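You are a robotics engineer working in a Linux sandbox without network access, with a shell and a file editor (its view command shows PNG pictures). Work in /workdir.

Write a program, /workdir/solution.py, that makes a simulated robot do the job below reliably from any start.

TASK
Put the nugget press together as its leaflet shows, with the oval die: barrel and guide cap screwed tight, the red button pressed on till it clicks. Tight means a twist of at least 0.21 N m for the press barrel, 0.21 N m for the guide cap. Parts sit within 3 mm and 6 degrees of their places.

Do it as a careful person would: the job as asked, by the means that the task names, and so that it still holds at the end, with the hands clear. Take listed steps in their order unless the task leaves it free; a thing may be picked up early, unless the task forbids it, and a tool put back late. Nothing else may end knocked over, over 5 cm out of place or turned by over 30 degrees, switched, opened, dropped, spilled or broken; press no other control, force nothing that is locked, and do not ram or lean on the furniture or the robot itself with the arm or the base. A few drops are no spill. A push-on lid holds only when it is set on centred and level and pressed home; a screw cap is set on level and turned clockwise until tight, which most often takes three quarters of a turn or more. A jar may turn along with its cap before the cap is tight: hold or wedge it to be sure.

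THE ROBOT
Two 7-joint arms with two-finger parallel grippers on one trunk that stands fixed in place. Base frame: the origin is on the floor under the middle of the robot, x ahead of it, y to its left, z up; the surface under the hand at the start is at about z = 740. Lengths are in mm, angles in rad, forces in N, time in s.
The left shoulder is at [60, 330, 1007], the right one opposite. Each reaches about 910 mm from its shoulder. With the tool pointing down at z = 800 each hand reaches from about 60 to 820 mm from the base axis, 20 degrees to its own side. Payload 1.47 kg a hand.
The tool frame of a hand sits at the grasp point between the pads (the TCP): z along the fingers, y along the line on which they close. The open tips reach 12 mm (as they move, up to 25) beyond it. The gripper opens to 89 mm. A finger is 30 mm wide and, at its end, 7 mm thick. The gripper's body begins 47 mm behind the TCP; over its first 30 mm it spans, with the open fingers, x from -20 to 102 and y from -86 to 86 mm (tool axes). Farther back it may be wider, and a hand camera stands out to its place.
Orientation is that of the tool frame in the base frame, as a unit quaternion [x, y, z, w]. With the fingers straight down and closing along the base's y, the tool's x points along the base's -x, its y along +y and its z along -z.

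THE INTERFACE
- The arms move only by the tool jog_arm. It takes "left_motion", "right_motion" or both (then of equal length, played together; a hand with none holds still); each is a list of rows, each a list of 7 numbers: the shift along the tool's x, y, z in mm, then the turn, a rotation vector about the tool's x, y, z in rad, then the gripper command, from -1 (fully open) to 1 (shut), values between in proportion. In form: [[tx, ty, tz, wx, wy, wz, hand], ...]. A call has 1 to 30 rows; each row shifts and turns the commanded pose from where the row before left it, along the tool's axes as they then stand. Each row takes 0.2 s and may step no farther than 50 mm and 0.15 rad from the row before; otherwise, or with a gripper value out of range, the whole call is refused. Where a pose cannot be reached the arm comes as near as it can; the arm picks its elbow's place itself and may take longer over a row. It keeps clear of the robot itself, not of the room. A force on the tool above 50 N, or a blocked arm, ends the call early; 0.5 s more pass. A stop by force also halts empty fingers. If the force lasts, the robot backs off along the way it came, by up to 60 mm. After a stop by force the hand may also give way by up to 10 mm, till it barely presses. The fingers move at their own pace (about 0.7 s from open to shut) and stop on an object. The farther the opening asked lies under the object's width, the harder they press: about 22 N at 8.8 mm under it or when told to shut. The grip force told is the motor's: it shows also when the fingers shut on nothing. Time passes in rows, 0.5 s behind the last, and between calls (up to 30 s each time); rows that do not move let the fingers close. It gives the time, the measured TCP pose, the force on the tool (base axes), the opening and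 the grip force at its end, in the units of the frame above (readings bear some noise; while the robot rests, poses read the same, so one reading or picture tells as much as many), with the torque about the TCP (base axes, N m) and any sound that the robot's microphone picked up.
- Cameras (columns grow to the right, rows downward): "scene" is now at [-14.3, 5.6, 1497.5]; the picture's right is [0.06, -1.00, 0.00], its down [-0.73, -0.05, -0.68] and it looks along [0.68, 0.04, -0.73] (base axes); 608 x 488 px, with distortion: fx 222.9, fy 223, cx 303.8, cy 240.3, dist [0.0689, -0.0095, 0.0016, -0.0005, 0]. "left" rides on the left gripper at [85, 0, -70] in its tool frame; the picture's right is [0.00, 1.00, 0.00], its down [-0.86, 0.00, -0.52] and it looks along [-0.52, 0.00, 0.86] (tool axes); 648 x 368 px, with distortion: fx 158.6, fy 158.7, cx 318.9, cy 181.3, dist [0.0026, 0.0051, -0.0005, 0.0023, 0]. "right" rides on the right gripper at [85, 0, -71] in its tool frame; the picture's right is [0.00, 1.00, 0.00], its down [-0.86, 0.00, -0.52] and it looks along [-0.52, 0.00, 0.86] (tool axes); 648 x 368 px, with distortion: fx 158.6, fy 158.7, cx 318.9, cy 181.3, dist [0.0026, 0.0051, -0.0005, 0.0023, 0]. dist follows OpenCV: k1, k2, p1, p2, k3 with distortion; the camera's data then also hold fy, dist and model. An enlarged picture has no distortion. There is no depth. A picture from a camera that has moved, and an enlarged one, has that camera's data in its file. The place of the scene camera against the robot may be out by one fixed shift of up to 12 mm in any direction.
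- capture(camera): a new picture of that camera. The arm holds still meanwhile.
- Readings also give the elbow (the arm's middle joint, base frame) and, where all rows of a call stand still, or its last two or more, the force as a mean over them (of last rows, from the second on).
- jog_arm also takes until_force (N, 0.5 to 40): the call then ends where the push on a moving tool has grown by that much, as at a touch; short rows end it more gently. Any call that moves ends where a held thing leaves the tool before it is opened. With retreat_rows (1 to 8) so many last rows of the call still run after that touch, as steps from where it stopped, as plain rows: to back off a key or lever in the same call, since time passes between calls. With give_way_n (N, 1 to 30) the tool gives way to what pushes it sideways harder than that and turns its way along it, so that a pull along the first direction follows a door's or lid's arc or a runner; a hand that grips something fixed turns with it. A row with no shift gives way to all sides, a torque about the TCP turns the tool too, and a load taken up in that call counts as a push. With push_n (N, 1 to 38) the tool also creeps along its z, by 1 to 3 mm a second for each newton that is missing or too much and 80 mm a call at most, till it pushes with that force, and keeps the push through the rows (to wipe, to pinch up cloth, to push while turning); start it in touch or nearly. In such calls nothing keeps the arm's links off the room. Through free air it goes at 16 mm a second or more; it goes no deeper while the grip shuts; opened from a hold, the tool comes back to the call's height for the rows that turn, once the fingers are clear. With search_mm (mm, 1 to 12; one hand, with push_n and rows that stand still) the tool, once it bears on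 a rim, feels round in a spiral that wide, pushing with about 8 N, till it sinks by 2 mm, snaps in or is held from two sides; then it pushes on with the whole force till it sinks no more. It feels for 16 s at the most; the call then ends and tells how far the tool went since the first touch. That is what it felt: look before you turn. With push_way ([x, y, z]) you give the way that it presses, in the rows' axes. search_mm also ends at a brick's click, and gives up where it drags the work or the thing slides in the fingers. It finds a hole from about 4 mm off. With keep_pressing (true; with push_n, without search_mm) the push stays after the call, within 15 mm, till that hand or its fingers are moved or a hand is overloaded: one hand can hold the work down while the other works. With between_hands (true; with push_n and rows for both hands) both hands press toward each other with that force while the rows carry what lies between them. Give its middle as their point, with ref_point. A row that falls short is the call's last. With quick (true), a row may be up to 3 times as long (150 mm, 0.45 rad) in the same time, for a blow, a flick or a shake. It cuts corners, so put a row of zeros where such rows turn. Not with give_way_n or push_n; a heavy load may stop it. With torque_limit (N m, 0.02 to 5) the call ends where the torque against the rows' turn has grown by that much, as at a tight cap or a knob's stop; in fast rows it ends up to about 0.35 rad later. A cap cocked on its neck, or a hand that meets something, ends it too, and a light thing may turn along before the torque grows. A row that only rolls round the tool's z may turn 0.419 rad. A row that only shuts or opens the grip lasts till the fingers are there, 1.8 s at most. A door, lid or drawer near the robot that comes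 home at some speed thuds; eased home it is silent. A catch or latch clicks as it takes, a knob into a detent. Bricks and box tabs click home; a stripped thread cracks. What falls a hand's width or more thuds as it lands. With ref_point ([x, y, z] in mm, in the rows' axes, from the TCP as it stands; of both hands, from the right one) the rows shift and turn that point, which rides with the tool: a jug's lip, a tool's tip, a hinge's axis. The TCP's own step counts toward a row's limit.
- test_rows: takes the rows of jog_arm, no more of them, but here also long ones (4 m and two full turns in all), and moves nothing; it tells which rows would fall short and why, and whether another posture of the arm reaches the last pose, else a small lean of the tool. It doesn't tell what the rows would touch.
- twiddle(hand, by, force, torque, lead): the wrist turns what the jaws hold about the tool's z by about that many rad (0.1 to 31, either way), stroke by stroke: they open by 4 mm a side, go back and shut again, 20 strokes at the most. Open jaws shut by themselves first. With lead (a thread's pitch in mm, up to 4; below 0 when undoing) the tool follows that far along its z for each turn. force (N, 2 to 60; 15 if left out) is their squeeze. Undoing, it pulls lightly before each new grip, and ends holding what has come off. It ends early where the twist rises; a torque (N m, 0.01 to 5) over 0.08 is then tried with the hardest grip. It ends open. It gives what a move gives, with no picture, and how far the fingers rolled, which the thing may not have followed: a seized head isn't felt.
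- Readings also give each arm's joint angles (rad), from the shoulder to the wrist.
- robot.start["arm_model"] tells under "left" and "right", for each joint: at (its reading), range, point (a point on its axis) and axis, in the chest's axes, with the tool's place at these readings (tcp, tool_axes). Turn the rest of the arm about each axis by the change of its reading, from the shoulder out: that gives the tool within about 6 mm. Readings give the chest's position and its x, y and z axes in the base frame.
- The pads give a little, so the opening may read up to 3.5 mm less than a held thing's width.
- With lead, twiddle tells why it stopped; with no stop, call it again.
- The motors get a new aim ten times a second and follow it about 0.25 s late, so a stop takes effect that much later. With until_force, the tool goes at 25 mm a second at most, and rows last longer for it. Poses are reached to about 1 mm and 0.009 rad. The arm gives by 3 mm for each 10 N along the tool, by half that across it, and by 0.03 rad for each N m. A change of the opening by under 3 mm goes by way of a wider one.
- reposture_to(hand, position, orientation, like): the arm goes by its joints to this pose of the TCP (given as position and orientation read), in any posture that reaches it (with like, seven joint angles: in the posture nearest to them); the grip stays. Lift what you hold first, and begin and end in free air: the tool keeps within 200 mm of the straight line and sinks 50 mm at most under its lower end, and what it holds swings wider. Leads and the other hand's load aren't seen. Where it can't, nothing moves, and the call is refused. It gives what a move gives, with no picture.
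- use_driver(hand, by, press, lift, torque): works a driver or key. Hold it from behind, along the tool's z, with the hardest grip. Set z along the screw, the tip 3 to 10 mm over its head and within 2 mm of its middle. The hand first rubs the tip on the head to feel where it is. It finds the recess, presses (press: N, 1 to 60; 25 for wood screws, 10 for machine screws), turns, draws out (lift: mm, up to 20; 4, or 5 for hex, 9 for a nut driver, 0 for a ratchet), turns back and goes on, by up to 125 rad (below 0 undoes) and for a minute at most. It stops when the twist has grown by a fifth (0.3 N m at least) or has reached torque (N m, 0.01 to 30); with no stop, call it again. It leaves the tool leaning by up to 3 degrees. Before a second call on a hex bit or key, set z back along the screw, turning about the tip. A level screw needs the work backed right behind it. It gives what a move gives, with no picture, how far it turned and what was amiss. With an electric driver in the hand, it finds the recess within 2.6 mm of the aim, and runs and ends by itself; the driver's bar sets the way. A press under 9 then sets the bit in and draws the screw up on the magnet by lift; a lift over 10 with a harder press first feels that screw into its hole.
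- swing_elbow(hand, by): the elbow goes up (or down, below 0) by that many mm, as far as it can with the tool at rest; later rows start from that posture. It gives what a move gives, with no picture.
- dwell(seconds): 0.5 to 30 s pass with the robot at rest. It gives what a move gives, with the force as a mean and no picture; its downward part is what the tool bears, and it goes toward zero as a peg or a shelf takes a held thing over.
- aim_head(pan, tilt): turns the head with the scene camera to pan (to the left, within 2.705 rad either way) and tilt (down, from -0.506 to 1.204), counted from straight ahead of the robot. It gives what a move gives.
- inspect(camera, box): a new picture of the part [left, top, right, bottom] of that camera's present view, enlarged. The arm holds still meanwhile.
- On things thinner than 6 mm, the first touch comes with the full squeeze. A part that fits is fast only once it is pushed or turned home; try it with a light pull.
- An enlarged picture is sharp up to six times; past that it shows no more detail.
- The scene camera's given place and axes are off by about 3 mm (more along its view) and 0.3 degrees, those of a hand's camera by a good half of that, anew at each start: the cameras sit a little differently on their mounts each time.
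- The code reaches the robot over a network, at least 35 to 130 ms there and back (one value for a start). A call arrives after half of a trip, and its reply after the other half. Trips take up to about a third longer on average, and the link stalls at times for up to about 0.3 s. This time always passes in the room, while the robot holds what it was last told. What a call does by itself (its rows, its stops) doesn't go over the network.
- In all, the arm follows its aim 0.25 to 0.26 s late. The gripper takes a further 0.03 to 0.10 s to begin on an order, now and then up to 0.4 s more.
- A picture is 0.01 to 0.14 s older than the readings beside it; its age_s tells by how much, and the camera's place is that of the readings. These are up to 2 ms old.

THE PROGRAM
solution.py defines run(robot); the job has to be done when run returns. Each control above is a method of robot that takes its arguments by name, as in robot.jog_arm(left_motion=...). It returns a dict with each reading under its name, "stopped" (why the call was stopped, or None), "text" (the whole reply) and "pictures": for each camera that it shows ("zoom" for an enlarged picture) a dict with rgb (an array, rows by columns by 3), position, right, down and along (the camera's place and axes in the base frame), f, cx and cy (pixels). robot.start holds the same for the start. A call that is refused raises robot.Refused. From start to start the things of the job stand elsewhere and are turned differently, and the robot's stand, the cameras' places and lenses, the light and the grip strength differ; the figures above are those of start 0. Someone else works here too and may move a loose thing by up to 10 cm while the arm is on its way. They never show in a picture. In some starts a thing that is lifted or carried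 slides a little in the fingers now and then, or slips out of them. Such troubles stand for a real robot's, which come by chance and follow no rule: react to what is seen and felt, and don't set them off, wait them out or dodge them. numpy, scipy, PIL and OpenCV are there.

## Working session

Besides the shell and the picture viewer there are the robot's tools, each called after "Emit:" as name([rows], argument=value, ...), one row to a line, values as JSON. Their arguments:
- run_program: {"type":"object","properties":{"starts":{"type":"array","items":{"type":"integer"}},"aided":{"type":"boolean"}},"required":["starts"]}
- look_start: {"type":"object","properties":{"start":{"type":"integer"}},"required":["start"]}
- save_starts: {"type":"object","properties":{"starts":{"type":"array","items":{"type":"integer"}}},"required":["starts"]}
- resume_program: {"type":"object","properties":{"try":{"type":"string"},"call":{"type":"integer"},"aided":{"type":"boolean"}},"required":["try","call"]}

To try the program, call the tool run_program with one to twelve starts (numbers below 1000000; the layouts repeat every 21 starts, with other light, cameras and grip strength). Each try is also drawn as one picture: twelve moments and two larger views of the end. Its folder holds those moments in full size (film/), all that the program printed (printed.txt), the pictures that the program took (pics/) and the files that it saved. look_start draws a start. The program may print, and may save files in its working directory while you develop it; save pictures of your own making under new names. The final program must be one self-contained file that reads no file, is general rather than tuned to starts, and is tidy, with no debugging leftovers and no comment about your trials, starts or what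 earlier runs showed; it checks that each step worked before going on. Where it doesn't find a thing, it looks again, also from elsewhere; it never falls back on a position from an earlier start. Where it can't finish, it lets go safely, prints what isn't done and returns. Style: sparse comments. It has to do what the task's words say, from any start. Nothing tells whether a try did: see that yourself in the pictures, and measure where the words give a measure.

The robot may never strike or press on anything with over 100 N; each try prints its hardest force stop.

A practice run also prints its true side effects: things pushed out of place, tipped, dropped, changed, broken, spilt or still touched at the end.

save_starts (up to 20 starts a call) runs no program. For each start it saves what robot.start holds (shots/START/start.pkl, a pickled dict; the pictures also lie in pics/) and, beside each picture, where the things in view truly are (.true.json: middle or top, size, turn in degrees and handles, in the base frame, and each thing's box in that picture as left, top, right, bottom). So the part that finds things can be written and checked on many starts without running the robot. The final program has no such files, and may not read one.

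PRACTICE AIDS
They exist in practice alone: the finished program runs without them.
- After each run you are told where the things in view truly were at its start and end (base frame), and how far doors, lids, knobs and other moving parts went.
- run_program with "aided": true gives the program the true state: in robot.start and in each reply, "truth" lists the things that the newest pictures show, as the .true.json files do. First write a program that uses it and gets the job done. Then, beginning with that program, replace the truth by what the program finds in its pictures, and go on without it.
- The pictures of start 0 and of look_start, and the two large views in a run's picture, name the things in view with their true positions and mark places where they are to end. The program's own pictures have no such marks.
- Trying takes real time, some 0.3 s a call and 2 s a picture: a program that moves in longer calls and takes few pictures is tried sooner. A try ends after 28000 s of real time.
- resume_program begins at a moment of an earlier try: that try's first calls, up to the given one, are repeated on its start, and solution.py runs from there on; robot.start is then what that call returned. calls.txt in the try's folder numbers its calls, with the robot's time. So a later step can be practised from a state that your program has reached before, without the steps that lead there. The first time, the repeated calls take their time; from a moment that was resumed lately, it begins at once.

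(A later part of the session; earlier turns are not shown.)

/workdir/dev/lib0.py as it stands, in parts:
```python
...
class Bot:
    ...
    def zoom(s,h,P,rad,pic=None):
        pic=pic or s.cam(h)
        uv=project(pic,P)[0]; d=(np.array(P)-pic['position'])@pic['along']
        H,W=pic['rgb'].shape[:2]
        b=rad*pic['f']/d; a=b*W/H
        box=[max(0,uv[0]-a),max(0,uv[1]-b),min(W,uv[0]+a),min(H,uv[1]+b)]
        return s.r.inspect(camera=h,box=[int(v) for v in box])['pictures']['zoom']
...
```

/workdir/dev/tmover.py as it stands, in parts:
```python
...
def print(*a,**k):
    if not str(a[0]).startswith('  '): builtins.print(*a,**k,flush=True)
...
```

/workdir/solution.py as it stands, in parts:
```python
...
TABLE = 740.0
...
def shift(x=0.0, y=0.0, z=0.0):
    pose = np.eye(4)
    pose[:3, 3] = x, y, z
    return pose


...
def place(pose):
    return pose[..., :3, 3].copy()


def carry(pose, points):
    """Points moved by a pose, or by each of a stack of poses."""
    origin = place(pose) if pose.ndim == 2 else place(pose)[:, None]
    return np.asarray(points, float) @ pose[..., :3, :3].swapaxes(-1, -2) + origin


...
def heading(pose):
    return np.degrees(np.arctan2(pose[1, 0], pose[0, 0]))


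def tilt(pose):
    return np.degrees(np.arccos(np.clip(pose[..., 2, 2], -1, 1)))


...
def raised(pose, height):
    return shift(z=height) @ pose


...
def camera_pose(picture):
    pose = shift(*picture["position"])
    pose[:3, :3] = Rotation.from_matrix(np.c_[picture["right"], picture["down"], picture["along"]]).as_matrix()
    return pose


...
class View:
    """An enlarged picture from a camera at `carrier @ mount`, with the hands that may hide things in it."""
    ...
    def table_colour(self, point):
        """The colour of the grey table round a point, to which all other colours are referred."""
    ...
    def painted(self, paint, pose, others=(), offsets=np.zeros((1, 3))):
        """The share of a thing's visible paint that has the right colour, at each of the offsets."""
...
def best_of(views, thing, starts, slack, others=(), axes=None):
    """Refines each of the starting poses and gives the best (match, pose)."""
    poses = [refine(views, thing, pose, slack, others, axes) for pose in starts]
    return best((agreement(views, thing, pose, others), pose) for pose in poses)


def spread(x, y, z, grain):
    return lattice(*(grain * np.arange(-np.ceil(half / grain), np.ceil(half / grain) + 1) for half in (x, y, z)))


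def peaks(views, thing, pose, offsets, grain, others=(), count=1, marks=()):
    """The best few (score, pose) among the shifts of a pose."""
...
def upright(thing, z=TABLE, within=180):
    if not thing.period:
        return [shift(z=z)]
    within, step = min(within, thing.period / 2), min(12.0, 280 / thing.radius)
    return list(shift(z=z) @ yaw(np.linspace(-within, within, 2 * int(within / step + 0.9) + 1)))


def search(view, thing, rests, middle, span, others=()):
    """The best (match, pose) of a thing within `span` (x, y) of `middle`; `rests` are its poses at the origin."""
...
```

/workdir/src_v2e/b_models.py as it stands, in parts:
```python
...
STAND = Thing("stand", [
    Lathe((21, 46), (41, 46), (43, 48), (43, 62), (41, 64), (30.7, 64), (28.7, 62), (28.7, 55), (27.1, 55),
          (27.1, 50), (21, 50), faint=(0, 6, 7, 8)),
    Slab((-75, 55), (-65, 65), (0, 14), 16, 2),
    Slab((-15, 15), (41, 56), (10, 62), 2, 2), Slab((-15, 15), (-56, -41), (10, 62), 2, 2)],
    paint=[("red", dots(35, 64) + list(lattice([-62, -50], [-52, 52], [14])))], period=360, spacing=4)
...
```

View /workdir/runs/040_start227/film.png

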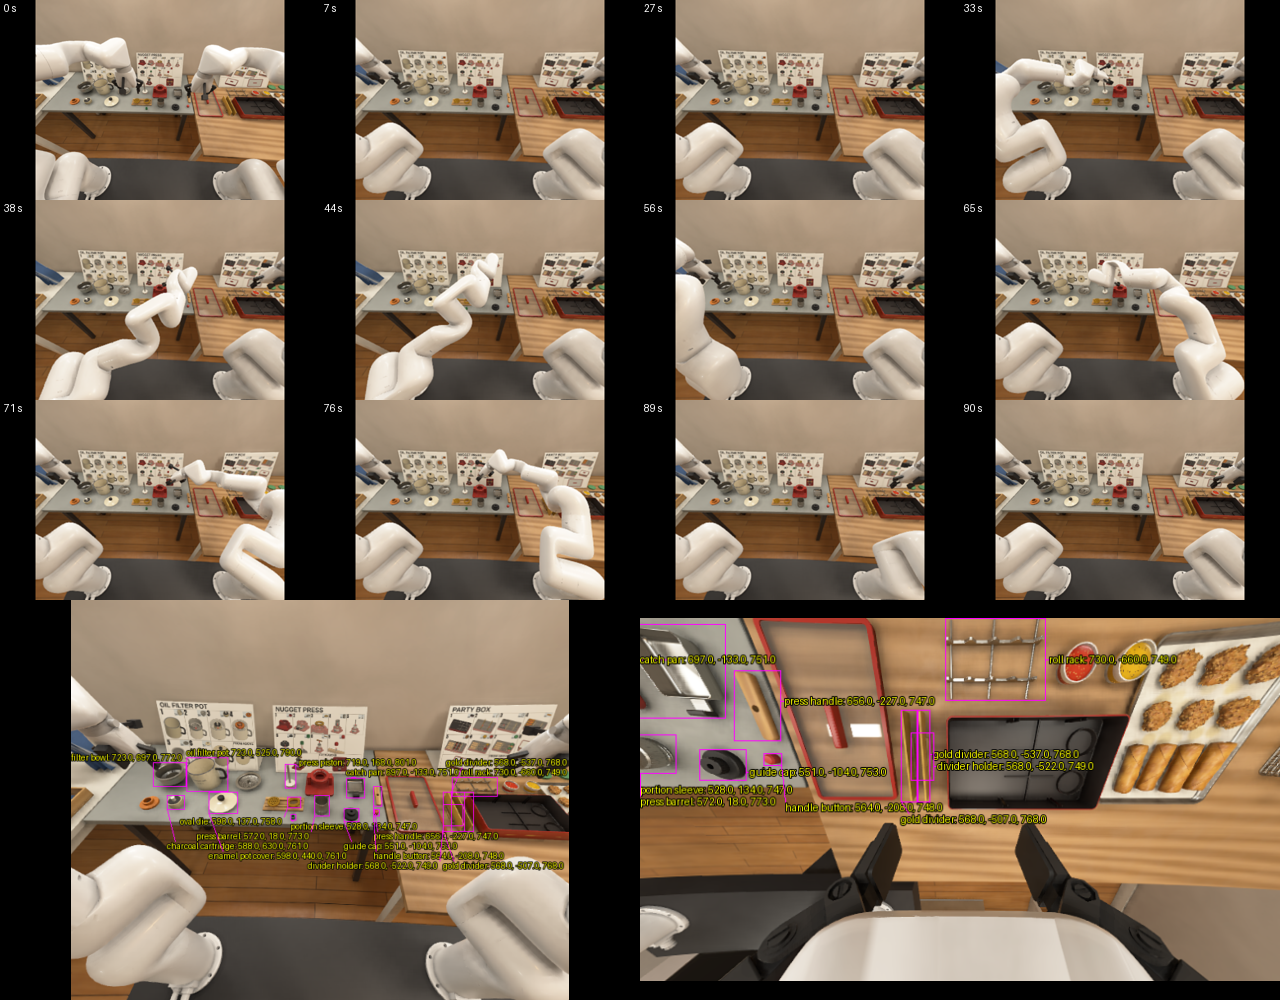

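```bash
cd /workdir; python - <<'E'
from PIL import Image
import glob
fs=sorted(glob.glob('runs/040_start227/pics/*zoom.png'))
W=Image.new('RGB',(4*420,3*340))
for i,f in enumerate(fs):
    im=Image.open(f); print(f,im.size); im.thumbnail((420,340)); W.paste(im,((i%4)*420,(i//4)*340))
W.save('/tmp/m.png')
E
cat src/c_vision.py; ls dev; cat runs/040_start227/pics/005_zoom.json; grep -n "def view" -A28 src/d_motion.py
```

```text
runs/040_start227/pics/005_zoom.png (608, 486)
runs/040_start227/pics/007_zoom.png (608, 486)
runs/040_start227/pics/010_zoom.png (608, 486)
runs/040_start227/pics/016_zoom.png (648, 372)
runs/040_start227/pics/021_zoom.png (648, 372)
runs/040_start227/pics/026_zoom.png (648, 372)
runs/040_start227/pics/031_zoom.png (648, 372)
runs/040_start227/pics/040_zoom.png (648, 372)
runs/040_start227/pics/045_zoom.png (648, 372)
runs/040_start227/pics/050_zoom.png (648, 372)
runs/040_start227/pics/055_zoom.png (648, 372)

# ---------------------------------------------------------------- seeing

FLAT, FREE, PLAY = np.array([[5, 5, 0, 0, 0, 8], [3, 3, 2, 5, 5, 8], [0.2, 0.2, 0.2, 0, 0, 0]])


def pixel(picture, local):
    """Where points given in a camera's own axes fall in its full, distorted picture."""
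    x, y = (local[..., :2] / local[..., 2:]).T
    k1, k2, p1, p2, k3 = picture["dist"]
    r2 = x * x + y * y
    gain = 1 + r2 * (k1 + r2 * (k2 + r2 * k3))
    x, y = x * gain + 2 * p1 * x * y + p2 * (r2 + 2 * x * x), y * gain + 2 * p2 * x * y + p1 * (r2 + 2 * y * y)
    return np.array([picture["cx"] + picture["f"] * x, picture["cy"] + picture["f"] * y]).T


def camera_pose(picture):
    pose = shift(*picture["position"])
    pose[:3, :3] = Rotation.from_matrix(np.c_[picture["right"], picture["down"], picture["along"]]).as_matrix()
    return pose


def hidden(eye, hands, points, things, own=None):
    """Which points lie behind one of the (tool, opening) hands or one of the (thing, pose) pairs."""
    rays = unit(eye - points)
    blocked = np.zeros(len(points), bool)
    for tool, opening in hands:
        start, way = carry(inv(tool), points)[:, None], (rays @ tool[:3, :3])[:, None] + 1e-9
        boxes = np.array(finger_boxes(opening) + PALM)
        ends = (boxes[..., 0] - 0.8 - start) / way, (boxes[..., 1] + 0.8 - start) / way
        enter, leave = np.minimum(*ends).max(-1), np.maximum(*ends).min(-1)
        blocked |= np.any((leave > np.maximum(enter, 0)) & (enter < norm(eye - points)[:, None]), 1)
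    for thing, pose in things:
        start, way = carry(inv(pose), points), rays @ pose[:3, :3]
        nearest = np.maximum(np.sum((thing.middle - start) * way, 1), 0)
        todo = np.flatnonzero(~blocked & (norm(start + way * nearest[:, None] - thing.middle) < thing.radius))
        end = np.minimum(nearest + thing.radius, norm(eye - points))
        gone = np.maximum(nearest - thing.radius, 0) + (0 if thing is own else 1.5)
        margin = -0.2 if thing is own else 0.3
        while len(todo):
            d = thing.distance(start[todo] + way[todo] * gone[todo, None])
            blocked[todo[d < margin]] = True
            gone[todo] += np.maximum(d, 0.8)
            todo = todo[(d >= margin) & (gone[todo] < end[todo])]
    return blocked


class View:
    """An enlarged picture from a camera at `carrier @ mount`, with the hands that may hide things in it."""

    def __init__(self, picture, camera, carrier, mount, hands=()):
        self.camera, self.carrier, self.hands, self.grey = camera, carrier, hands, None
        self.pose = carrier @ mount
        self.f, self.centre = picture["f"], np.array([picture["cx"], picture["cy"]])
        self.rgb = np.asarray(picture["rgb"], np.float32)
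        self.size = np.array(self.rgb.shape[1::-1])
        self.smooth = cv2.GaussianBlur(np.log(self.rgb + 25), (0, 0), 0.8)
        self.maps = {"new": np.ones(self.rgb.shape[:2], np.float32)}

    def project(self, points):
        local = (points - self.pose[:3, 3]) @ self.pose[:3, :3]
        return local[..., :2] / np.maximum(local[..., 2:], 1) * self.f + self.centre

    def scale(self, point):
        return self.f / max((point - self.pose[:3, 3]) @ self.pose[:3, 2], 1)

    def shows(self, uv, border=3):
        return np.all((uv >= border) & (uv < self.size - border - 1), -1)

    def sample(self, image, points, offsets, *layer):
        """The image's values at the points, with a row for each offset; 0 outside of the picture."""
        points = ((points - self.pose[:3, 3]) @ self.pose[:3, :3]).T.astype(np.float32)
        offsets = (offsets @ self.pose[:3, :3]).T.astype(np.float32)
        x, y, z = points[:, None] + offsets[..., None]
        gain = np.float32(self.f) / np.maximum(z, 1)
        u, v = ((a * gain + np.float32(c + 0.5)).astype(np.int32) for a, c in zip((x, y), self.centre))
        shown = (u >= 0) & (v >= 0) & (u < self.size[0]) & (v < self.size[1])
        return image[(*layer, v * shown, u * shown)] * shown

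    def table_colour(self, point):
        """The colour of the grey table round a point, to which all other colours are referred."""
        points = lattice(np.arange(-140, 100, 8), np.arange(-200, 201, 8), [0]) + [*point[:2], TABLE]
        uv = self.project(points[~self.hidden(points, ())])
        colours = self.rgb[tuple(uv[self.shows(uv)].astype(int).T[::-1])]
        if len(colours) < 20:
            colours = self.rgb[::8, ::8].reshape(-1, 3)
        saturation = np.ptp(colours, axis=1) / (colours.max(1) + 1)
        return np.median(colours[saturation <= np.median(saturation)], 0) + 1

    def colour(self, name):
        if name not in self.maps:
            rgb = cv2.GaussianBlur(self.rgb, (0, 0), 1.2) / self.grey
            hue, sat, val = cv2.split(cv2.cvtColor(rgb.astype(np.float32), cv2.COLOR_RGB2HSV))

            def tint(middle, width, least):
                return ramp(np.abs(wrap(hue - middle)), width + 8, width) * ramp(sat, least - 0.12, least)

            pale, shade = ramp(sat, 0.42, 0.28), self.smooth.mean(-1)
            size = max(3, int(5 * self.f / (self.pose[2, 3] - TABLE) * abs(self.pose[2, 2])) | 1)
            spotted = cv2.morphologyEx(shade, cv2.MORPH_BLACKHAT, np.ones((size + 2, size + 2), np.uint8))
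            self.maps.update(red=tint(0, 10, 0.4), green=tint(135, 35, 0.27), yellow=tint(44, 12, 0.36),
                             wood=tint(32, 10, 0.3), steel=pale, white=pale * ramp(val, 0.85, 1.15),
                             black=ramp(val, 0.85, 0.6) * ramp(sat, 0.6, 0.45), dark=ramp(val, 0.85, 0.6),
                             plain=ramp(cv2.dilate(spotted, np.ones((size, size), np.uint8)), 0.3, 0.12))
        return self.maps[name]

    def edge_maps(self, blur):
        """For eight directions, from 0 to 255: how much each pixel looks like an edge across that direction."""
        blur = 2.0 ** round(np.log2(max(blur, 1)))
        if blur not in self.maps:
            gx, gy = (cv2.Sobel(self.smooth, cv2.CV_32F, *d) / 8 for d in ((1, 0), (0, 1)))
            slopes = np.array([norm(gx * np.cos(a) + gy * np.sin(a)) for a in np.arange(8) * np.pi / 8], np.float32)
            strength = slopes / (slopes + 0.03)
            strength = np.uint8(255 * np.maximum(strength - np.roll(strength, 4, 0), 0))
            spread = np.ones((int(blur) // 2 * 2 + 1,) * 2, np.uint8)
            self.maps[blur] = np.array([cv2.GaussianBlur(cv2.dilate(s, spread), (0, 0), blur / 2) for s in strength])
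        return self.maps[blur]

    def compare(self, earlier):
        """Makes "new" a colour: that of whatever has changed since an earlier picture of the same place."""
        change = cv2.GaussianBlur(self.smooth - earlier, (0, 0), 1.3)
        change -= np.median(change, (0, 1))
        self.maps["new"] = cv2.dilate(ramp(np.abs(change).max(-1), 0.06, 0.14), np.ones((3, 3), np.uint8))

    def hidden(self, points, things, own=None):
        return hidden(place(self.pose), self.hands, points, things, own)

    def outline(self, thing, pose, others=(), every=1):
        """The edge points of a thing that nothing hides, with their pixels and their normals in the picture."""
        edges = thing.edges[::every]
        points, tangents = carry(pose, edges[:, :3]), edges[:, 3:6] @ pose[:3, :3].T
        across = np.cross(tangents, points - place(self.pose))
        radius, away = edges[:, 6:], np.maximum(norm(across), 1e-6)[:, None]
        sine = np.clip(radius / away, -1, 1)
        points = points + radius * (across * np.sqrt(1 - sine ** 2) + np.cross(tangents, across) * sine) / away
        uv = self.project(points)
        slanted = away[:, 0] > np.maximum(0.15 * norm(points - place(self.pose)), 1.2 * np.abs(radius[:, 0]))
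        keep = np.flatnonzero(slanted & (points[:, 2] > TABLE - 3))
        keep = keep[~self.hidden(points[keep], [(thing, pose), *others], thing)]
        run = unit(self.project(points[keep] + 0.1 * tangents[keep]) - uv[keep])
        return points[keep], uv[keep], np.c_[-run[:, 1], run[:, 0]]

    def nearest_edges(self, uv, normals, reach):
        """How far along its normal each pixel is from the best edge near it, and how clear that edge is."""
        steps = np.arange(-np.ceil(reach) - 1.5, np.ceil(reach) + 1.6, 0.5)
        profile = 0
        for side in (-2, 0, 2):
            at = uv[:, None] + normals[:, None] * steps[:, None] + side * (normals[:, None, ::-1] * [1, -1])
            profile = profile + cv2.remap(self.smooth, at.astype(np.float32), None, cv2.INTER_LINEAR,
                                          borderMode=cv2.BORDER_REPLICATE) / 3
        slope, steps = norm(profile[:, 2:] - profile[:, :-2]), steps[1:-1]
        before, here, after = slope[:, :-2], slope[:, 1:-1], slope[:, 2:]
        clear = np.where((here >= before) & (here > after), here ** 2 / (here ** 2 + 0.04 ** 2), 0)
        pick = np.arange(len(uv)), np.argmax(clear * np.exp(-(steps[1:-1] / reach) ** 2), 1)
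        nudge = 0.25 * (before - after)[pick] / np.minimum((before - 2 * here + after)[pick], -1e-6)
        return steps[1:-1][pick[1]] + np.clip(nudge, -0.5, 0.5), clear[pick] * self.shows(uv)

    def pull(self, thing, pose, others, reach):
        """Edge points, the way in space that each is measured along, their misses in mm and their weights."""
        points, uv, normals = self.outline(thing, pose, others)
        if not len(points):
            return points, points, np.zeros(0), np.zeros(0)
        scale = self.scale(points.mean(0))
        reach = max(reach * scale, 1.5)
        miss, clear = self.nearest_edges(uv, normals, reach)
        ways = np.stack([np.sum((self.project(points + 0.1 * axis) - uv) * normals, 1) for axis in np.eye(3)], 1)
        weight = clear / (1 + (2.5 * miss / reach) ** 2) ** 2 / (0.25 ** 2 + (1 / scale) ** 2)
        return points, ways / 0.1 / scale, miss / scale, weight

    def bulk(self, thing, pose):
        """From 0 to 1: the weight of a match, which is less where a thing shows only its end or its rim."""
        ray, scatter = unit(place(self.pose) - place(pose)) @ pose[:3, :3], np.cov(thing.skin[:200].T)
        return (ray @ np.linalg.solve(scatter, ray) * np.linalg.eigvalsh(scatter)[0]) ** (1 / 8)

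    def painted(self, paint, pose, others=(), offsets=np.zeros((1, 3))):
        """The share of a thing's visible paint that has the right colour, at each of the offsets."""
        share = np.ones(len(offsets))
        for name, points in paint:
            points = carry(pose, points)
            points = points[~self.hidden(points, others)]
            if len(points):
                share *= self.sample(self.colour(name), points, offsets).mean(1)
        return share

    def scan(self, thing, pose, offsets, grain, others=(), marks=()):
        """How well a thing matches the picture when it is shifted by each of the offsets."""
        score = self.painted([*thing.paint, *marks], pose, others, offsets)
        worth = np.flatnonzero(score > 0.35)
        points, _, normals = self.outline(thing, pose, others, 3) if len(worth) else ([], [], [])
        result = np.zeros(len(offsets))
        if len(points) >= 8:
            bins = np.round(np.arctan2(normals[:, 1], normals[:, 0]) / np.pi * 8).astype(int) % 8
            maps = self.edge_maps(grain * self.scale(points.mean(0)))
            hits = self.sample(maps, points, offsets[worth], bins)
            result[worth] = hits.sum(1) / 255 / (len(points) + 6) * (0.5 + 0.5 * score[worth])
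        return result

    def match(self, thing, pose, others=()):
        """From 0 to 1: how much of a thing's outline lies on edges, given that its colour is there."""
        points, uv, normals = self.outline(thing, pose, others)
        if len(points) < 15:
            return 0.0
        near = max(0.3 * self.scale(points.mean(0)), 0.8)
        miss, clear = self.nearest_edges(uv, normals, 1.5 * near)
        return float(np.sum(clear * (np.abs(miss) < near)) / (len(points) + 10)
                     * ramp(self.painted(thing.paint, pose, others)[0], 0.1, 0.6))

    def chance(self, thing, pose, others):
        """The match of poses a little off, which is high where the picture is full of edges."""
        return np.mean([self.match(thing, shift(*self.pose[:3, :2] @ off) @ pose, others)
                        for off in ellipse(3, 3)[11::45]])


def sensitivity(points, ways, frame):
    """How each measure changes with shifts along, and turns about, the axes of a frame."""
    axes = frame[:3, :3]
    return np.c_[ways @ axes, np.radians(np.cross(points - place(frame), ways) @ axes)]


def nudged(frame, step):
    return frame @ shift(*step[:3]) @ spin(step[3:])


def refine(views, thing, pose, slack, others=(), axes=None, reaches=(1.8, 1.2, 0.8, 0.5, 0.5)):
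    """Fits a thing's pose. `slack` tells how far it may be out along and about the axes (the base's by default)."""
    prior, total = np.diag(1 / np.maximum(slack, 1e-3) ** 2), np.zeros(6)
    for reach in reaches:
        frame = np.eye(4) if axes is None else axes.copy()
        frame[:3, 3] = carry(pose, thing.middle)
        normal, rhs = prior.copy(), -prior @ total
        for view in views:
            points, ways, miss, weight = view.pull(thing, pose, others, reach)
            rows = sensitivity(points, ways, frame)
            normal += (rows.T * weight) @ rows
            rhs += (rows.T * weight) @ miss
        step = np.linalg.solve(normal, rhs)
        total += step
        pose = nudged(frame, step) @ inv(frame) @ pose
    return pose


def best(results):
    return max(results, key=lambda result: result[0], default=(0.0, None))


def agreement(views, thing, pose, others):
    """The mean match of a pose in the views, which may be out by a little against each other."""
    poses = [refine([view], thing, pose, PLAY, others, reaches=[0.7] * (len(views) > 1)) for view in views]
    return np.mean([view.match(thing, pose, others) for view, pose in zip(views, poses)])


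def best_of(views, thing, starts, slack, others=(), axes=None):
    """Refines each of the starting poses and gives the best (match, pose)."""
    poses = [refine(views, thing, pose, slack, others, axes) for pose in starts]
    return best((agreement(views, thing, pose, others), pose) for pose in poses)


def spread(x, y, z, grain):
    return lattice(*(grain * np.arange(-np.ceil(half / grain), np.ceil(half / grain) + 1) for half in (x, y, z)))


def peaks(views, thing, pose, offsets, grain, others=(), count=1, marks=()):
    """The best few (score, pose) among the shifts of a pose."""
    scores, found = np.mean([view.scan(thing, pose, offsets, grain, others, marks) for view in views], 0), []
    while len(found) < count and scores.max() > 0:
        offset = offsets[scores.argmax()]
        found.append((scores.max(), shift(*offset) @ pose))
        scores[norm(offsets - offset) < 3 * grain] = 0
    return found


def ranked(results):
    return [pose for _, pose in sorted(results, key=lambda result: -result[0])]


def vacant(thing, pose, others):
    """Whether a thing would be clear of the others, and not be mistaken for one of them."""
    for other, at in others:
        apart = carry(at, other.middle) - carry(pose, thing.middle)
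        if norm(apart * [0.2, 0.2, 1] if other.solids is thing.solids else apart) < 4:
            return False
    return clearance(carry(pose, thing.edges[:, :3]), others, 0) > -2.5 - (tilt(pose) > 3) * thing.radius / 10


def shortlist(results, thing, others, at_one_place):
    """The best dozen poses that are vacant."""
    poses = []
    for pose in ranked(results):
        gaps = [norm(carry(pose, thing.middle) - carry(other, thing.middle)) for other in poses]
        if sum(gap < 6 + thing.radius / 4 for gap in gaps) < at_one_place and vacant(thing, pose, others):
            poses.append(pose)
        if len(poses) == 12:
            break
    return poses


def tiles(view, middle, span, grain):
    """Cuts an area into patches in which a thing looks alike: their centres, and the offsets that fill one."""
    counts = np.ceil(10 * np.asarray(span) / norm(place(view.pose) - middle) - 0.5).clip(1).astype(int)
    half = np.asarray(span) / counts
    centres = lattice(*(size * np.arange(1 - count, count, 2) for size, count in zip(half, counts)), [0])
    return centres + [*middle[:2], 0], spread(*half, 0, grain)


def upright(thing, z=TABLE, within=180):
    if not thing.period:
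        return [shift(z=z)]
    within, step = min(within, thing.period / 2), min(12.0, 280 / thing.radius)
    return list(shift(z=z) @ yaw(np.linspace(-within, within, 2 * int(within / step + 0.9) + 1)))


def search(view, thing, rests, middle, span, others=()):
    """The best (match, pose) of a thing within `span` (x, y) of `middle`; `rests` are its poses at the origin."""
    grain = 2.0 if thing.radius < 50 else 3.0
    centres, offsets = tiles(view, middle, span, grain)
    found = [result for centre, rest in itertools.product(centres, rests)
             for result in peaks([view], thing, shift(*centre) @ rest, offsets, grain,
                                 others if max(span) < 30 else (), 3, thing.marks)]
    coarse = shortlist(found, thing, others, 3)
    fine = [result for pose in coarse for result in peaks([view], thing, pose, spread(4, 4, 0, 0.7), 0.7, others, 2)]
    return best_of([view], thing, ranked(fine)[:5] + coarse[:1], FLAT, others)


@cache
def tumbles(thing):
    """All ways in which a thing may lie, with its middle at the origin, each with the points of its underside."""
    found = []
    for angle in range(0, 46 if thing is PAN else 91 if thing.flips else 181, 15):
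        ways = np.linspace(0, 360, max(1, round(24 * np.sin(np.radians(angle)))), endpoint=False)
        for way, twist in itertools.product(ways, range(0, thing.period or 1, 15)):
            pose = yaw(way) @ pitch(angle) @ yaw(twist - way) @ shift(*-thing.middle)
            points = carry(pose, thing.skin[:3000])
            points = points[np.argsort(points[:, 2])]
            lowest = np.unique(np.floor(points[:, :2] / (thing.radius / 6)) @ [1, 1000], return_index=True)[1]
            found.append((pose, points[lowest].astype(np.float32)))
    return found


def climb(views, thing, pose, others):
    """Turns and shifts a pose, in ever smaller steps, for as long as it matches better."""
    for grain in np.geomspace(max(thing.radius / 14, 1), 0.7, 3 if thing.radius > 25 else 2):
        offsets = spread(2 * grain, 2 * grain, grain, grain)
        turns = spin(np.vstack([np.zeros(3), np.eye(3), -np.eye(3)]) * 100 * grain / thing.radius)
        score = 0
        for _ in range(4):
            better, moved = best(result for turn in turns for result in peaks(
                views, thing, about(carry(pose, thing.middle), turn) @ pose, offsets, grain, others))
            if better < score + 0.004:
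                break
            score, pose = better, moved
    return pose


def sway(offsets, gaps):
    """How far a thing's middle could sink by tipping over, from its points' offsets and the gaps under them."""
    return -np.min([np.max(offsets[:, :2] @ way - gaps, -1) for way in ellipse(0.35, 0.35)[::30]], 0)


def steadiness(thing, pose, others):
    """From 0 to 1: whether a thing could rest in a pose, neither afloat nor sunk into something."""
    points = carry(pose, thing.skin[:1500])
    gaps = np.min([points[:, 2] - TABLE, *(other.distance(carry(inv(at), points)) for other, at in others)], 0)
    off = max(abs(gaps.min()), sway(points - carry(pose, thing.middle), gaps) - thing.radius / 25)
    return ramp(off, 9, 3)


def rummage(views, thing, middle, span, others):
    """Like search, for a thing that may have fallen on anything, any way up; gives all (match, pose) worth a look."""
    relief, grain, near = Relief(others, 3), max(2.0, thing.radius / 14), max(span) < 60
    centres, offsets = tiles(views[0], middle, span, grain)
    traces, found, fresh = [], [], [("new", thing.skin[:24])]
    for view in views:
        trace = view.colour("new") * (view.colour(thing.paint[0][0]) if thing.paint else 1)
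        trace = cv2.erode(trace, np.ones((3, 3), np.uint8))
        traces.append(cv2.dilate(trace, np.ones((int(1.4 * thing.radius * view.scale(middle)),) * 2, np.uint8)))
    for centre in centres:
        spots = centre + offsets
        spots[:, 2] = relief.under(spots) + thing.radius / 3
        traced = sum(view.sample(trace, spots, np.zeros((1, 3)))[0] for view, trace in zip(views, traces)) > 0.7
        spots = spots[traced, :2].astype(np.float32)
        for pose, underside in tumbles(thing) if len(spots) else ():
            gaps = underside[:, 2] - relief.under(underside[:, :2] + spots[:, None])
            heights = -gaps.min(1)
            rests = np.c_[spots, heights][sway(underside, gaps + heights[:, None]) < 2 + thing.radius / 25]
            if len(rests):
                mean = np.median(rests, 0)
                found += [(score * views[0].bulk(thing, at), at) for score, at in peaks(
                    views, thing, shift(*mean) @ pose, rests - mean, grain, others if near else (), 2, fresh)]
    results = [best_of(views, thing, [climb(views, thing, pose, others)], FREE if len(views) > 1 else FLAT, others)
               for pose in shortlist(found, thing, others, 12 if near else 3)]
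    return [(match * views[0].painted(fresh, pose, others)[0] * max(view.bulk(thing, pose) for view in views)
             * (0.4 + 0.6 * steadiness(thing, pose, others)), pose) for match, pose in results]


def calibrate(sightings, thing, pose, mounts):
    """Fits a thing's place together with the cameras' mounts, from views and the pose that each one suggests."""
    cameras = sorted({view.camera for view in sightings})
    prior = np.diag(1 / np.maximum(np.r_[4 * FLAT, np.tile([3, 3, 4, 0.2, 0.2, 0.2], len(cameras))], 1e-3) ** 2)
    total = np.zeros(len(prior))
    for reach in (0.7, 1.0, 0.7, 0.5, 0.5):
        normal, rhs = prior.copy(), -prior @ total
        for view, seen in sightings.items():
            seen = pose if total.any() else seen
            points, ways, miss, weight = view.pull(thing, seen, (), reach)
            miss = miss + np.sum(ways * (points - carry(pose @ inv(seen), points)), 1)
            rows = np.zeros((len(points), len(prior)))
            column = 6 + 6 * cameras.index(view.camera)
            rows[:, :6] = sensitivity(points, ways, pose)
            rows[:, column:column + 6] = -sensitivity(points, ways, view.pose)
            normal += (rows.T * weight) @ rows
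            rhs += (rows.T * weight) @ miss
        step = np.linalg.solve(normal, rhs)
        total += step
        pose = nudged(pose, step[:6])
        for camera, part in zip(cameras, step[6:].reshape(-1, 6)):
            mounts[camera] = nudged(mounts[camera], part)
        for view in sightings:
            view.pose = view.carrier @ mounts[view.camera]
    return pose
S.py
after.py
dims.py
drop.py
ed.py
edgefit.py
err.pkl
hooks.py
lg
lib0.py
lint.py
margins.py
mk.py
mont.py
moved.py
parts.py
restore.py
stats.py
t1.py
t2.py
texam.py
tfind.py
thandle.py
tlane.py
tmover.py
tseat.py
tsurvey.py
ttrack.py
ttuck.py
tway.py
util.py
x_edge.py
x_faults.py
x_hand.py
x_post.py
x_rand.py
{"position": [-15.1, 3.1, 1496.1], "right": [0.0356, -0.9994, 0.0], "down": [-0.7414, -0.0264, -0.6706], "along": [0.6702, 0.0238, -0.7418], "f": 1029.6, "cx": 277.2, "cy": 289.1, "age_s": 0.024}158:    def view(self, camera, point, radius):
159-        """An enlarged picture of what lies within the radius of a point."""
160-        self.call("dwell", seconds=0.6)
161-        hand, lens = self.hands.get(camera), self.lenses[camera]
162-        carrier = hand.pose if hand else camera_pose(lens)
163-        local = carry(inv(carrier @ self.mounts[camera]), point) + radius * np.array([[-1, -1, 0], [1, 1, 0]])
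164-        local[:, 2] = np.maximum(local[:, 2], norm(local[:, :2]) / 2.5)
165-        corners, size = pixel(lens, local), np.array(lens["rgb"].shape[1::-1])
166-        half = np.clip(np.max(np.ptp(corners, axis=0) / size), 1 / 6, 1) * size / 2
167-        centre = np.clip(corners.mean(0), half, size - half)
168-        box = [int(value) for value in (*(centre - half), *(centre + half))]
169-        picture = self.call("inspect", camera=camera, box=box)["pictures"]["zoom"]
170-        view = View(picture, camera, carrier, self.mounts[camera], [(carrier, hand.width)] if hand else [])
171-        view.grey = self.greys.setdefault(camera, view.table_colour(point))
172-        return view
173-
174-
175-class Hand:
176-    def __init__(self, rig, side):
177-        self.rig, self.side = rig, side
178-        self.opening, self.load, self.parked = 89.0, None, False
179-        self.home = shift(540, 600 * SIDE[side], 1000) @ leaning(0, 10)
180-
181-    def read(self, name):
182-        return np.array(self.rig.readings[f"{self.side}_{name}"], float)
183-
184-    @property
185-    def pose(self):
186-        turn = Rotation.from_quat(self.read("orientation"))
--
295:    def view(self, point, radius):
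296-        return self.rig.view(self.side, point, radius)
```

View /tmp/m.png

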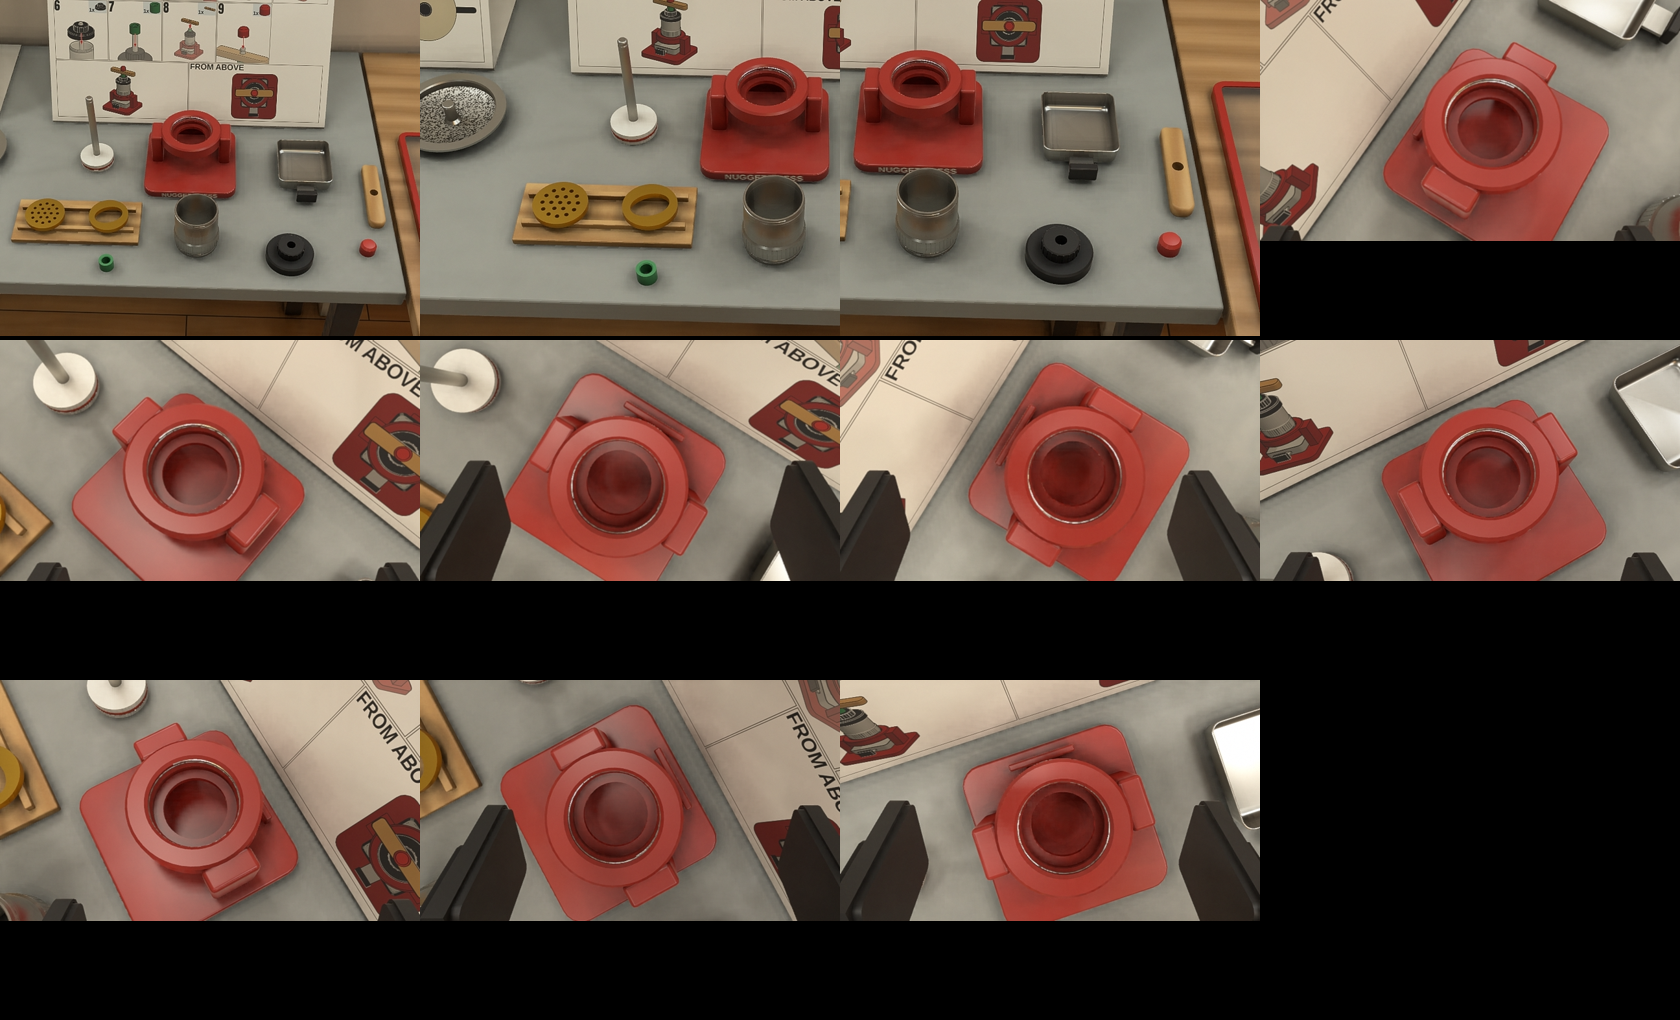

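```bash
cd /workdir; cat > /tmp/t.py <<'E'
import sys, glob, json, numpy as np
sys.path.insert(0,'/workdir')
import solution as S
from solution import *
from PIL import Image
def load(f):
    d=json.load(open(f[:-3]+'json')); d['rgb']=np.array(Image.open(f).convert('RGB')); return d
for run,y in (('040_start227',30),('040_start20',30),('040_start35',-70),('040_start213',30),('040_start217',80),('040_start222',-20)):
    fs=sorted(glob.glob(f'runs/{run}/pics/*zoom.png'))[:11]
    stand=shift(723,y,TABLE)
    greys={}
    print(run)
    for i,f in enumerate(fs):
        if i<3: continue
        p=load(f); cam='left' if i<7 else 'right'
        v=View(p,cam,camera_pose(p),np.eye(4))
        g=v.table_colour(carry(stand,[-10,0,40]))
        v.grey=greys.setdefault(cam,g)
        starts=[pose for z in (-4,0,4) for _,pose in peaks([v],STAND,raised(stand,z),spread(22,22,0,1.2),1.2)]
        m,pose=best_of([v],STAND,starts,[5,5,5,.3,.3,2])
        print(' ',cam,g.round(),round(m,2),pose is not None and place(pose).round(1),'paint',v.painted(STAND.paint,stand).round(2))
E
python /tmp/t.py; grep -n "^STAND" -A12 src/b_models.py; grep -n "grey" src/*.py
```

```text
040_start227
  left [150. 144. 130.] 0.65 [722.6  29.  737. ] paint [0.88]
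  left [156. 150. 135.] 0.76 [721.5  29.3 738.3] paint [0.81]
  left [144. 137. 123.] 0.8 [721.8  29.  738.5] paint [0.99]
  left [156. 150. 134.] 0.74 [721.7  29.6 738.6] paint [1.]
  right [145. 141. 128.] 0.76 [724.1  27.  735.8] paint [0.88]
  right [144. 139. 125.] 0.77 [726.4  29.5 735.5] paint [0.86]
  right [126. 120. 109.] 0.87 [726.1  28.9 735.3] paint [0.99]
  right [146. 140. 126.] 0.77 [723.2  27.1 735.4] paint [1.]
040_start20
  left [114. 111. 102.] 0.74 [722.3  28.5 740.1] paint [1.]
  left [105. 102.  94.] 0.73 [722.7  31.8 740. ] paint [0.94]
  left [94. 90. 83.] 0.75 [723.   31.4 739.5] paint [1.]
  left [105. 102.  93.] 0.67 [722.4  28.4 739.4] paint [1.]
  right [140. 133. 122.] 0.71 [722.7  29.  736.2] paint [0.94]
  right [133. 126. 115.] 0.74 [723.5  28.9 735.9] paint [0.92]
  right [124. 117. 107.] 0.84 [723.4  28.  736. ] paint [1.]
  right [132. 124. 113.] 0.76 [722.   28.9 736. ] paint [1.]
040_start35
  left [123. 115. 107.] 0.81 [724.5 -71.5 742.5] paint [0.94]
  left [121. 113. 105.] 0.74 [725.1 -70.2 742.7] paint [0.92]
  left [126. 117. 109.] 0.85 [725.4 -70.4 742.4] paint [1.]
  left [117. 108. 101.] 0.79 [724.8 -71.6 742.2] paint [1.]
  right [145. 140. 134.] 0.76 [722.1 -70.  742.5] paint [0.94]
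  right [130. 122. 116.] 0.76 [724.  -69.5 742.3] paint [0.92]
  right [118. 112. 107.] 0.84 [724.3 -69.1 742.3] paint [1.]
  right [115. 110. 104.] 0.74 [723.  -70.  742.3] paint [1.]
040_start213
  left [144. 136. 121.] 0.8 [721.9  29.2 733. ] paint [1.]
  left [152. 142. 127.] 0.78 [721.8  30.8 733.2] paint [0.98]
  left [137. 128. 114.] 0.86 [720.8  29.7 733.2] paint [0.98]
  left [152. 141. 126.] 0.74 [721.3  29.9 733.4] paint [1.]
  right [151. 137. 120.] 0.76 [723.4  29.8 740.3] paint [0.99]
  right [160. 145. 127.] 0.79 [722.7  29.9 740. ] paint [0.93]
  right [145. 131. 114.] 0.86 [722.9  29.8 740.6] paint [0.98]
  right [142. 128. 111.] 0.79 [723.6  29.9 740.4] paint [1.]
040_start217
  left [133. 138. 134.] 0.73 [722.7  81.6 737.6] paint [1.]
  left [125. 129. 125.] 0.67 [722.5  77.9 738. ] paint [0.86]
  left [112. 116. 112.] 0.77 [722.3  77.6 738.3] paint [1.]
  left [124. 128. 124.] 0.68 [722.6  81.5 738.1] paint [1.]
  right [117. 120. 118.] 0.71 [720.7  80.3 744. ] paint [1.]
  right [118. 120. 118.] 0.75 [723.   78.8 743.3] paint [0.9]
  right [108. 110. 108.] 0.85 [723.4  79.3 743.8] paint [1.]
  right [117. 119. 117.] 0.79 [721.9  79.9 744. ] paint [1.]
040_start222
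  left [112. 114. 108.] 0.8 [723.9 -18.8 739.4] paint [0.99]
  left [105. 108. 103.] 0.72 [724.  -19.3 739.2] paint [0.88]
  left [102. 104. 100.] 0.84 [723.9 -19.4 739. ] paint [0.98]
  left [106. 109. 104.] 0.74 [723.6 -18.9 739. ] paint [1.]
  right [135. 125. 115.] 0.77 [722. -19. 740.] paint [1.]
  right [120. 112. 102.] 0.79 [721.3 -19.9 740.2] paint [0.93]
  right [113. 104.  94.] 0.87 [721.5 -19.6 740.5] paint [0.99]
  right [120. 111. 102.] 0.8 [722.2 -19.3 740.3] paint [1.]
4:STAND = Thing("stand", [
5-    Lathe((21, 46), (41, 46), (43, 48), (43, 62), (41, 64), (30.7, 64), (28.7, 62), (28.7, 55), (27.1, 55),
6-          (27.1, 50), (21, 50), faint=(0, 6, 7, 8)),
7-    Slab((-75, 55), (-65, 65), (0, 14), 16, 2),
8-    Slab((-15, 15), (41, 56), (10, 62), 2, 2), Slab((-15, 15), (-56, -41), (10, 62), 2, 2)],
9-    paint=[("red", dots(35, 64) + list(lattice([-62, -50], [-52, 52], [14])))], period=360, spacing=4)
10-PAN = Thing("catch pan",
11-            [Slab((-42, 42), (-37.8, 37.8), (0, 20.7), 8.5, taper=3.2),
12-             Slab((-62, -40.2), (-12, 12), (11.5, 12.5), faint=(0,)),
13-             Slab((-68.8, -61.5), (-13.8, 13.8), (6.5, 23), 1.5, 1.5)],
14-            [Slab((-41, 41), (-36.8, 36.8), (1, 20.7), 7.5, taper=3.2, faint=(0,)),
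15-             Slab((-35.5, 35.5), (-33.5, 33.5), (2.2, 23), 3.7, faint=(1,))],
16-            [("black", lattice([-66, -64], [-9, 0, 9], [23]))],
src/c_vision.py:52:        self.camera, self.carrier, self.hands, self.grey = camera, carrier, hands, None
src/c_vision.py:81:        """The colour of the grey table round a point, to which all other colours are referred."""
src/c_vision.py:92:            rgb = cv2.GaussianBlur(self.rgb, (0, 0), 1.2) / self.grey
src/d_motion.py:142:        self.greys, self.clicked = {}, False
src/d_motion.py:171:        view.grey = self.greys.setdefault(camera, view.table_colour(point))
src/e_bench.py:38:            print("stand", round(match, 2), pose is not None and show(pose), view.grey)  # DBG
src/e_bench.py:88:        print("calib", hand.side, round(match, 2), show(pose), view.grey)  # DBG
```

```bash
cd /workdir; cat > /tmp/t2.py <<'E'
import sys, glob, json, numpy as np
sys.path.insert(0,'/workdir')
from solution import *
from PIL import Image
def load(f):
    d=json.load(open(f[:-3]+'json')); d['rgb']=np.array(Image.open(f).convert('RGB')); return d
run='040_start227'
fs=sorted(glob.glob(f'runs/{run}/pics/*zoom.png'))[:11]
p=load(fs[0]); v=View(p,'scene',camera_pose(p),np.eye(4)); middle=np.array([700,0,TABLE+30]); v.grey=v.table_colour(middle)
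m,stand=search(v,STAND,upright(STAND,within=3),middle,(160,260))
print(m,place(stand),heading(stand),tilt(stand), [heading(r) for r in upright(STAND,within=3)])
for i,f in enumerate(fs):
    if i<3: continue
    p=load(f); cam='left' if i<7 else 'right'
    v=View(p,cam,camera_pose(p),np.eye(4))
    v.grey=v.table_colour(carry(stand,[-10,0,40]))
    starts=[pose for z in (-4,0,4) for _,pose in peaks([v],STAND,raised(stand,z),spread(22,22,0,1.2),1.2)]
    m,pose=best_of([v],STAND,starts,[5,5,5,.3,.3,2])
    print(' ',cam,round(m,2),pose is not None and (place(pose).round(1),round(heading(pose),1)))
E
python /tmp/t2.py; sed -n 128,157p src/d_motion.py; cat runs/040_start227/pics/000_scene.json; cat runs/040_start227/pics/000_right.json; cat runs/040_start227/pics/040_zoom.json
```

```text
0.4631156325340271 [748.2156235   30.91380625 740.000002  ] 1.580482112391661 4.90455619685548e-06 [np.float64(-3.0000000000000004), np.float64(0.0), np.float64(3.0000000000000004)]
  left 0.24 (array([725.2,  28.6, 735.8]), np.float64(0.8))
  left 0.2 (array([725.2,  30.8, 736.1]), np.float64(1.3))
  left 0.23 (array([725.2,  28.5, 739.5]), np.float64(1.7))
  left 0.23 (array([725.2,  29.8, 736.8]), np.float64(1.0))
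  right 0.32 (array([725.1,  27. , 734.9]), np.float64(0.7))
  right 0.78 (array([726.4,  29.6, 735.6]), np.float64(0.3))
  right 0.76 (array([726.2,  28.7, 735.5]), np.float64(0.9))
  right 0.31 (array([725.3,  27.3, 740.2]), np.float64(1.7))

def thinned(path, count=22):
    return [*path[::len(path) // count + 1], path[-1]]


class Rig:
    """The robot with its latest readings and what is known about its cameras."""

    def __init__(self, robot):
        self.robot, self.readings = robot, robot.start
        self.hands = {side: Hand(self, side) for side in SIDE}
        self.lenses = dict(robot.start["pictures"])
        self.mounts = {side: inv(hand.pose) @ camera_pose(self.lenses[side]) for side, hand in self.hands.items()}
        self.mounts["scene"] = np.eye(4)
        self.greys, self.clicked = {}, False

    def call(self, control, **arguments):
        try:
            reply = getattr(self.robot, control)(**arguments)
        except self.robot.Refused as refusal:
            raise Trouble(f"{control} was refused: {refusal}") from refusal
        if "left_position" in reply:
            self.readings = reply
        self.clicked |= "snap" in str(reply.get("heard"))
        return reply

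    def aim_head(self, pan, down):
        self.call("aim_head", pan=float(np.radians(pan)), tilt=float(np.radians(down)))
        self.lenses["scene"] = self.call("capture", camera="scene")["pictures"]["scene"]

{"position": [-15.1, 3.1, 1496.1], "right": [0.036, -0.9994, 0.0], "down": [-0.7414, -0.0267, -0.6706], "along": [0.6701, 0.0241, -0.7418], "f": 274.0, "cx": 303.8, "cy": 240.3, "fy": 274.1, "dist": [0.0689, -0.0095, 0.0016, -0.0005, 0], "model": "radial", "age_s": 0.045}{"position": [368.2, -201.4, 1066.8], "right": [-0.0011, 1.0, -0.0007], "down": [0.8558, 0.0013, 0.5173], "along": [0.5173, -0.0, -0.8558], "f": 158.6, "cx": 318.9, "cy": 181.3, "fy": 158.7, "dist": [0.0026, 0.0051, -0.0005, 0.0023, 0], "model": "radial", "age_s": 0.035}{"position": [670.6, 71.8, 1024.4], "right": [-0.4768, -0.879, -0.0077], "down": [-0.8516, 0.4641, -0.2439], "along": [0.2179, -0.1097, -0.9698], "f": 591.5, "cx": 313.7, "cy": 229.7, "age_s": 0.028}
```

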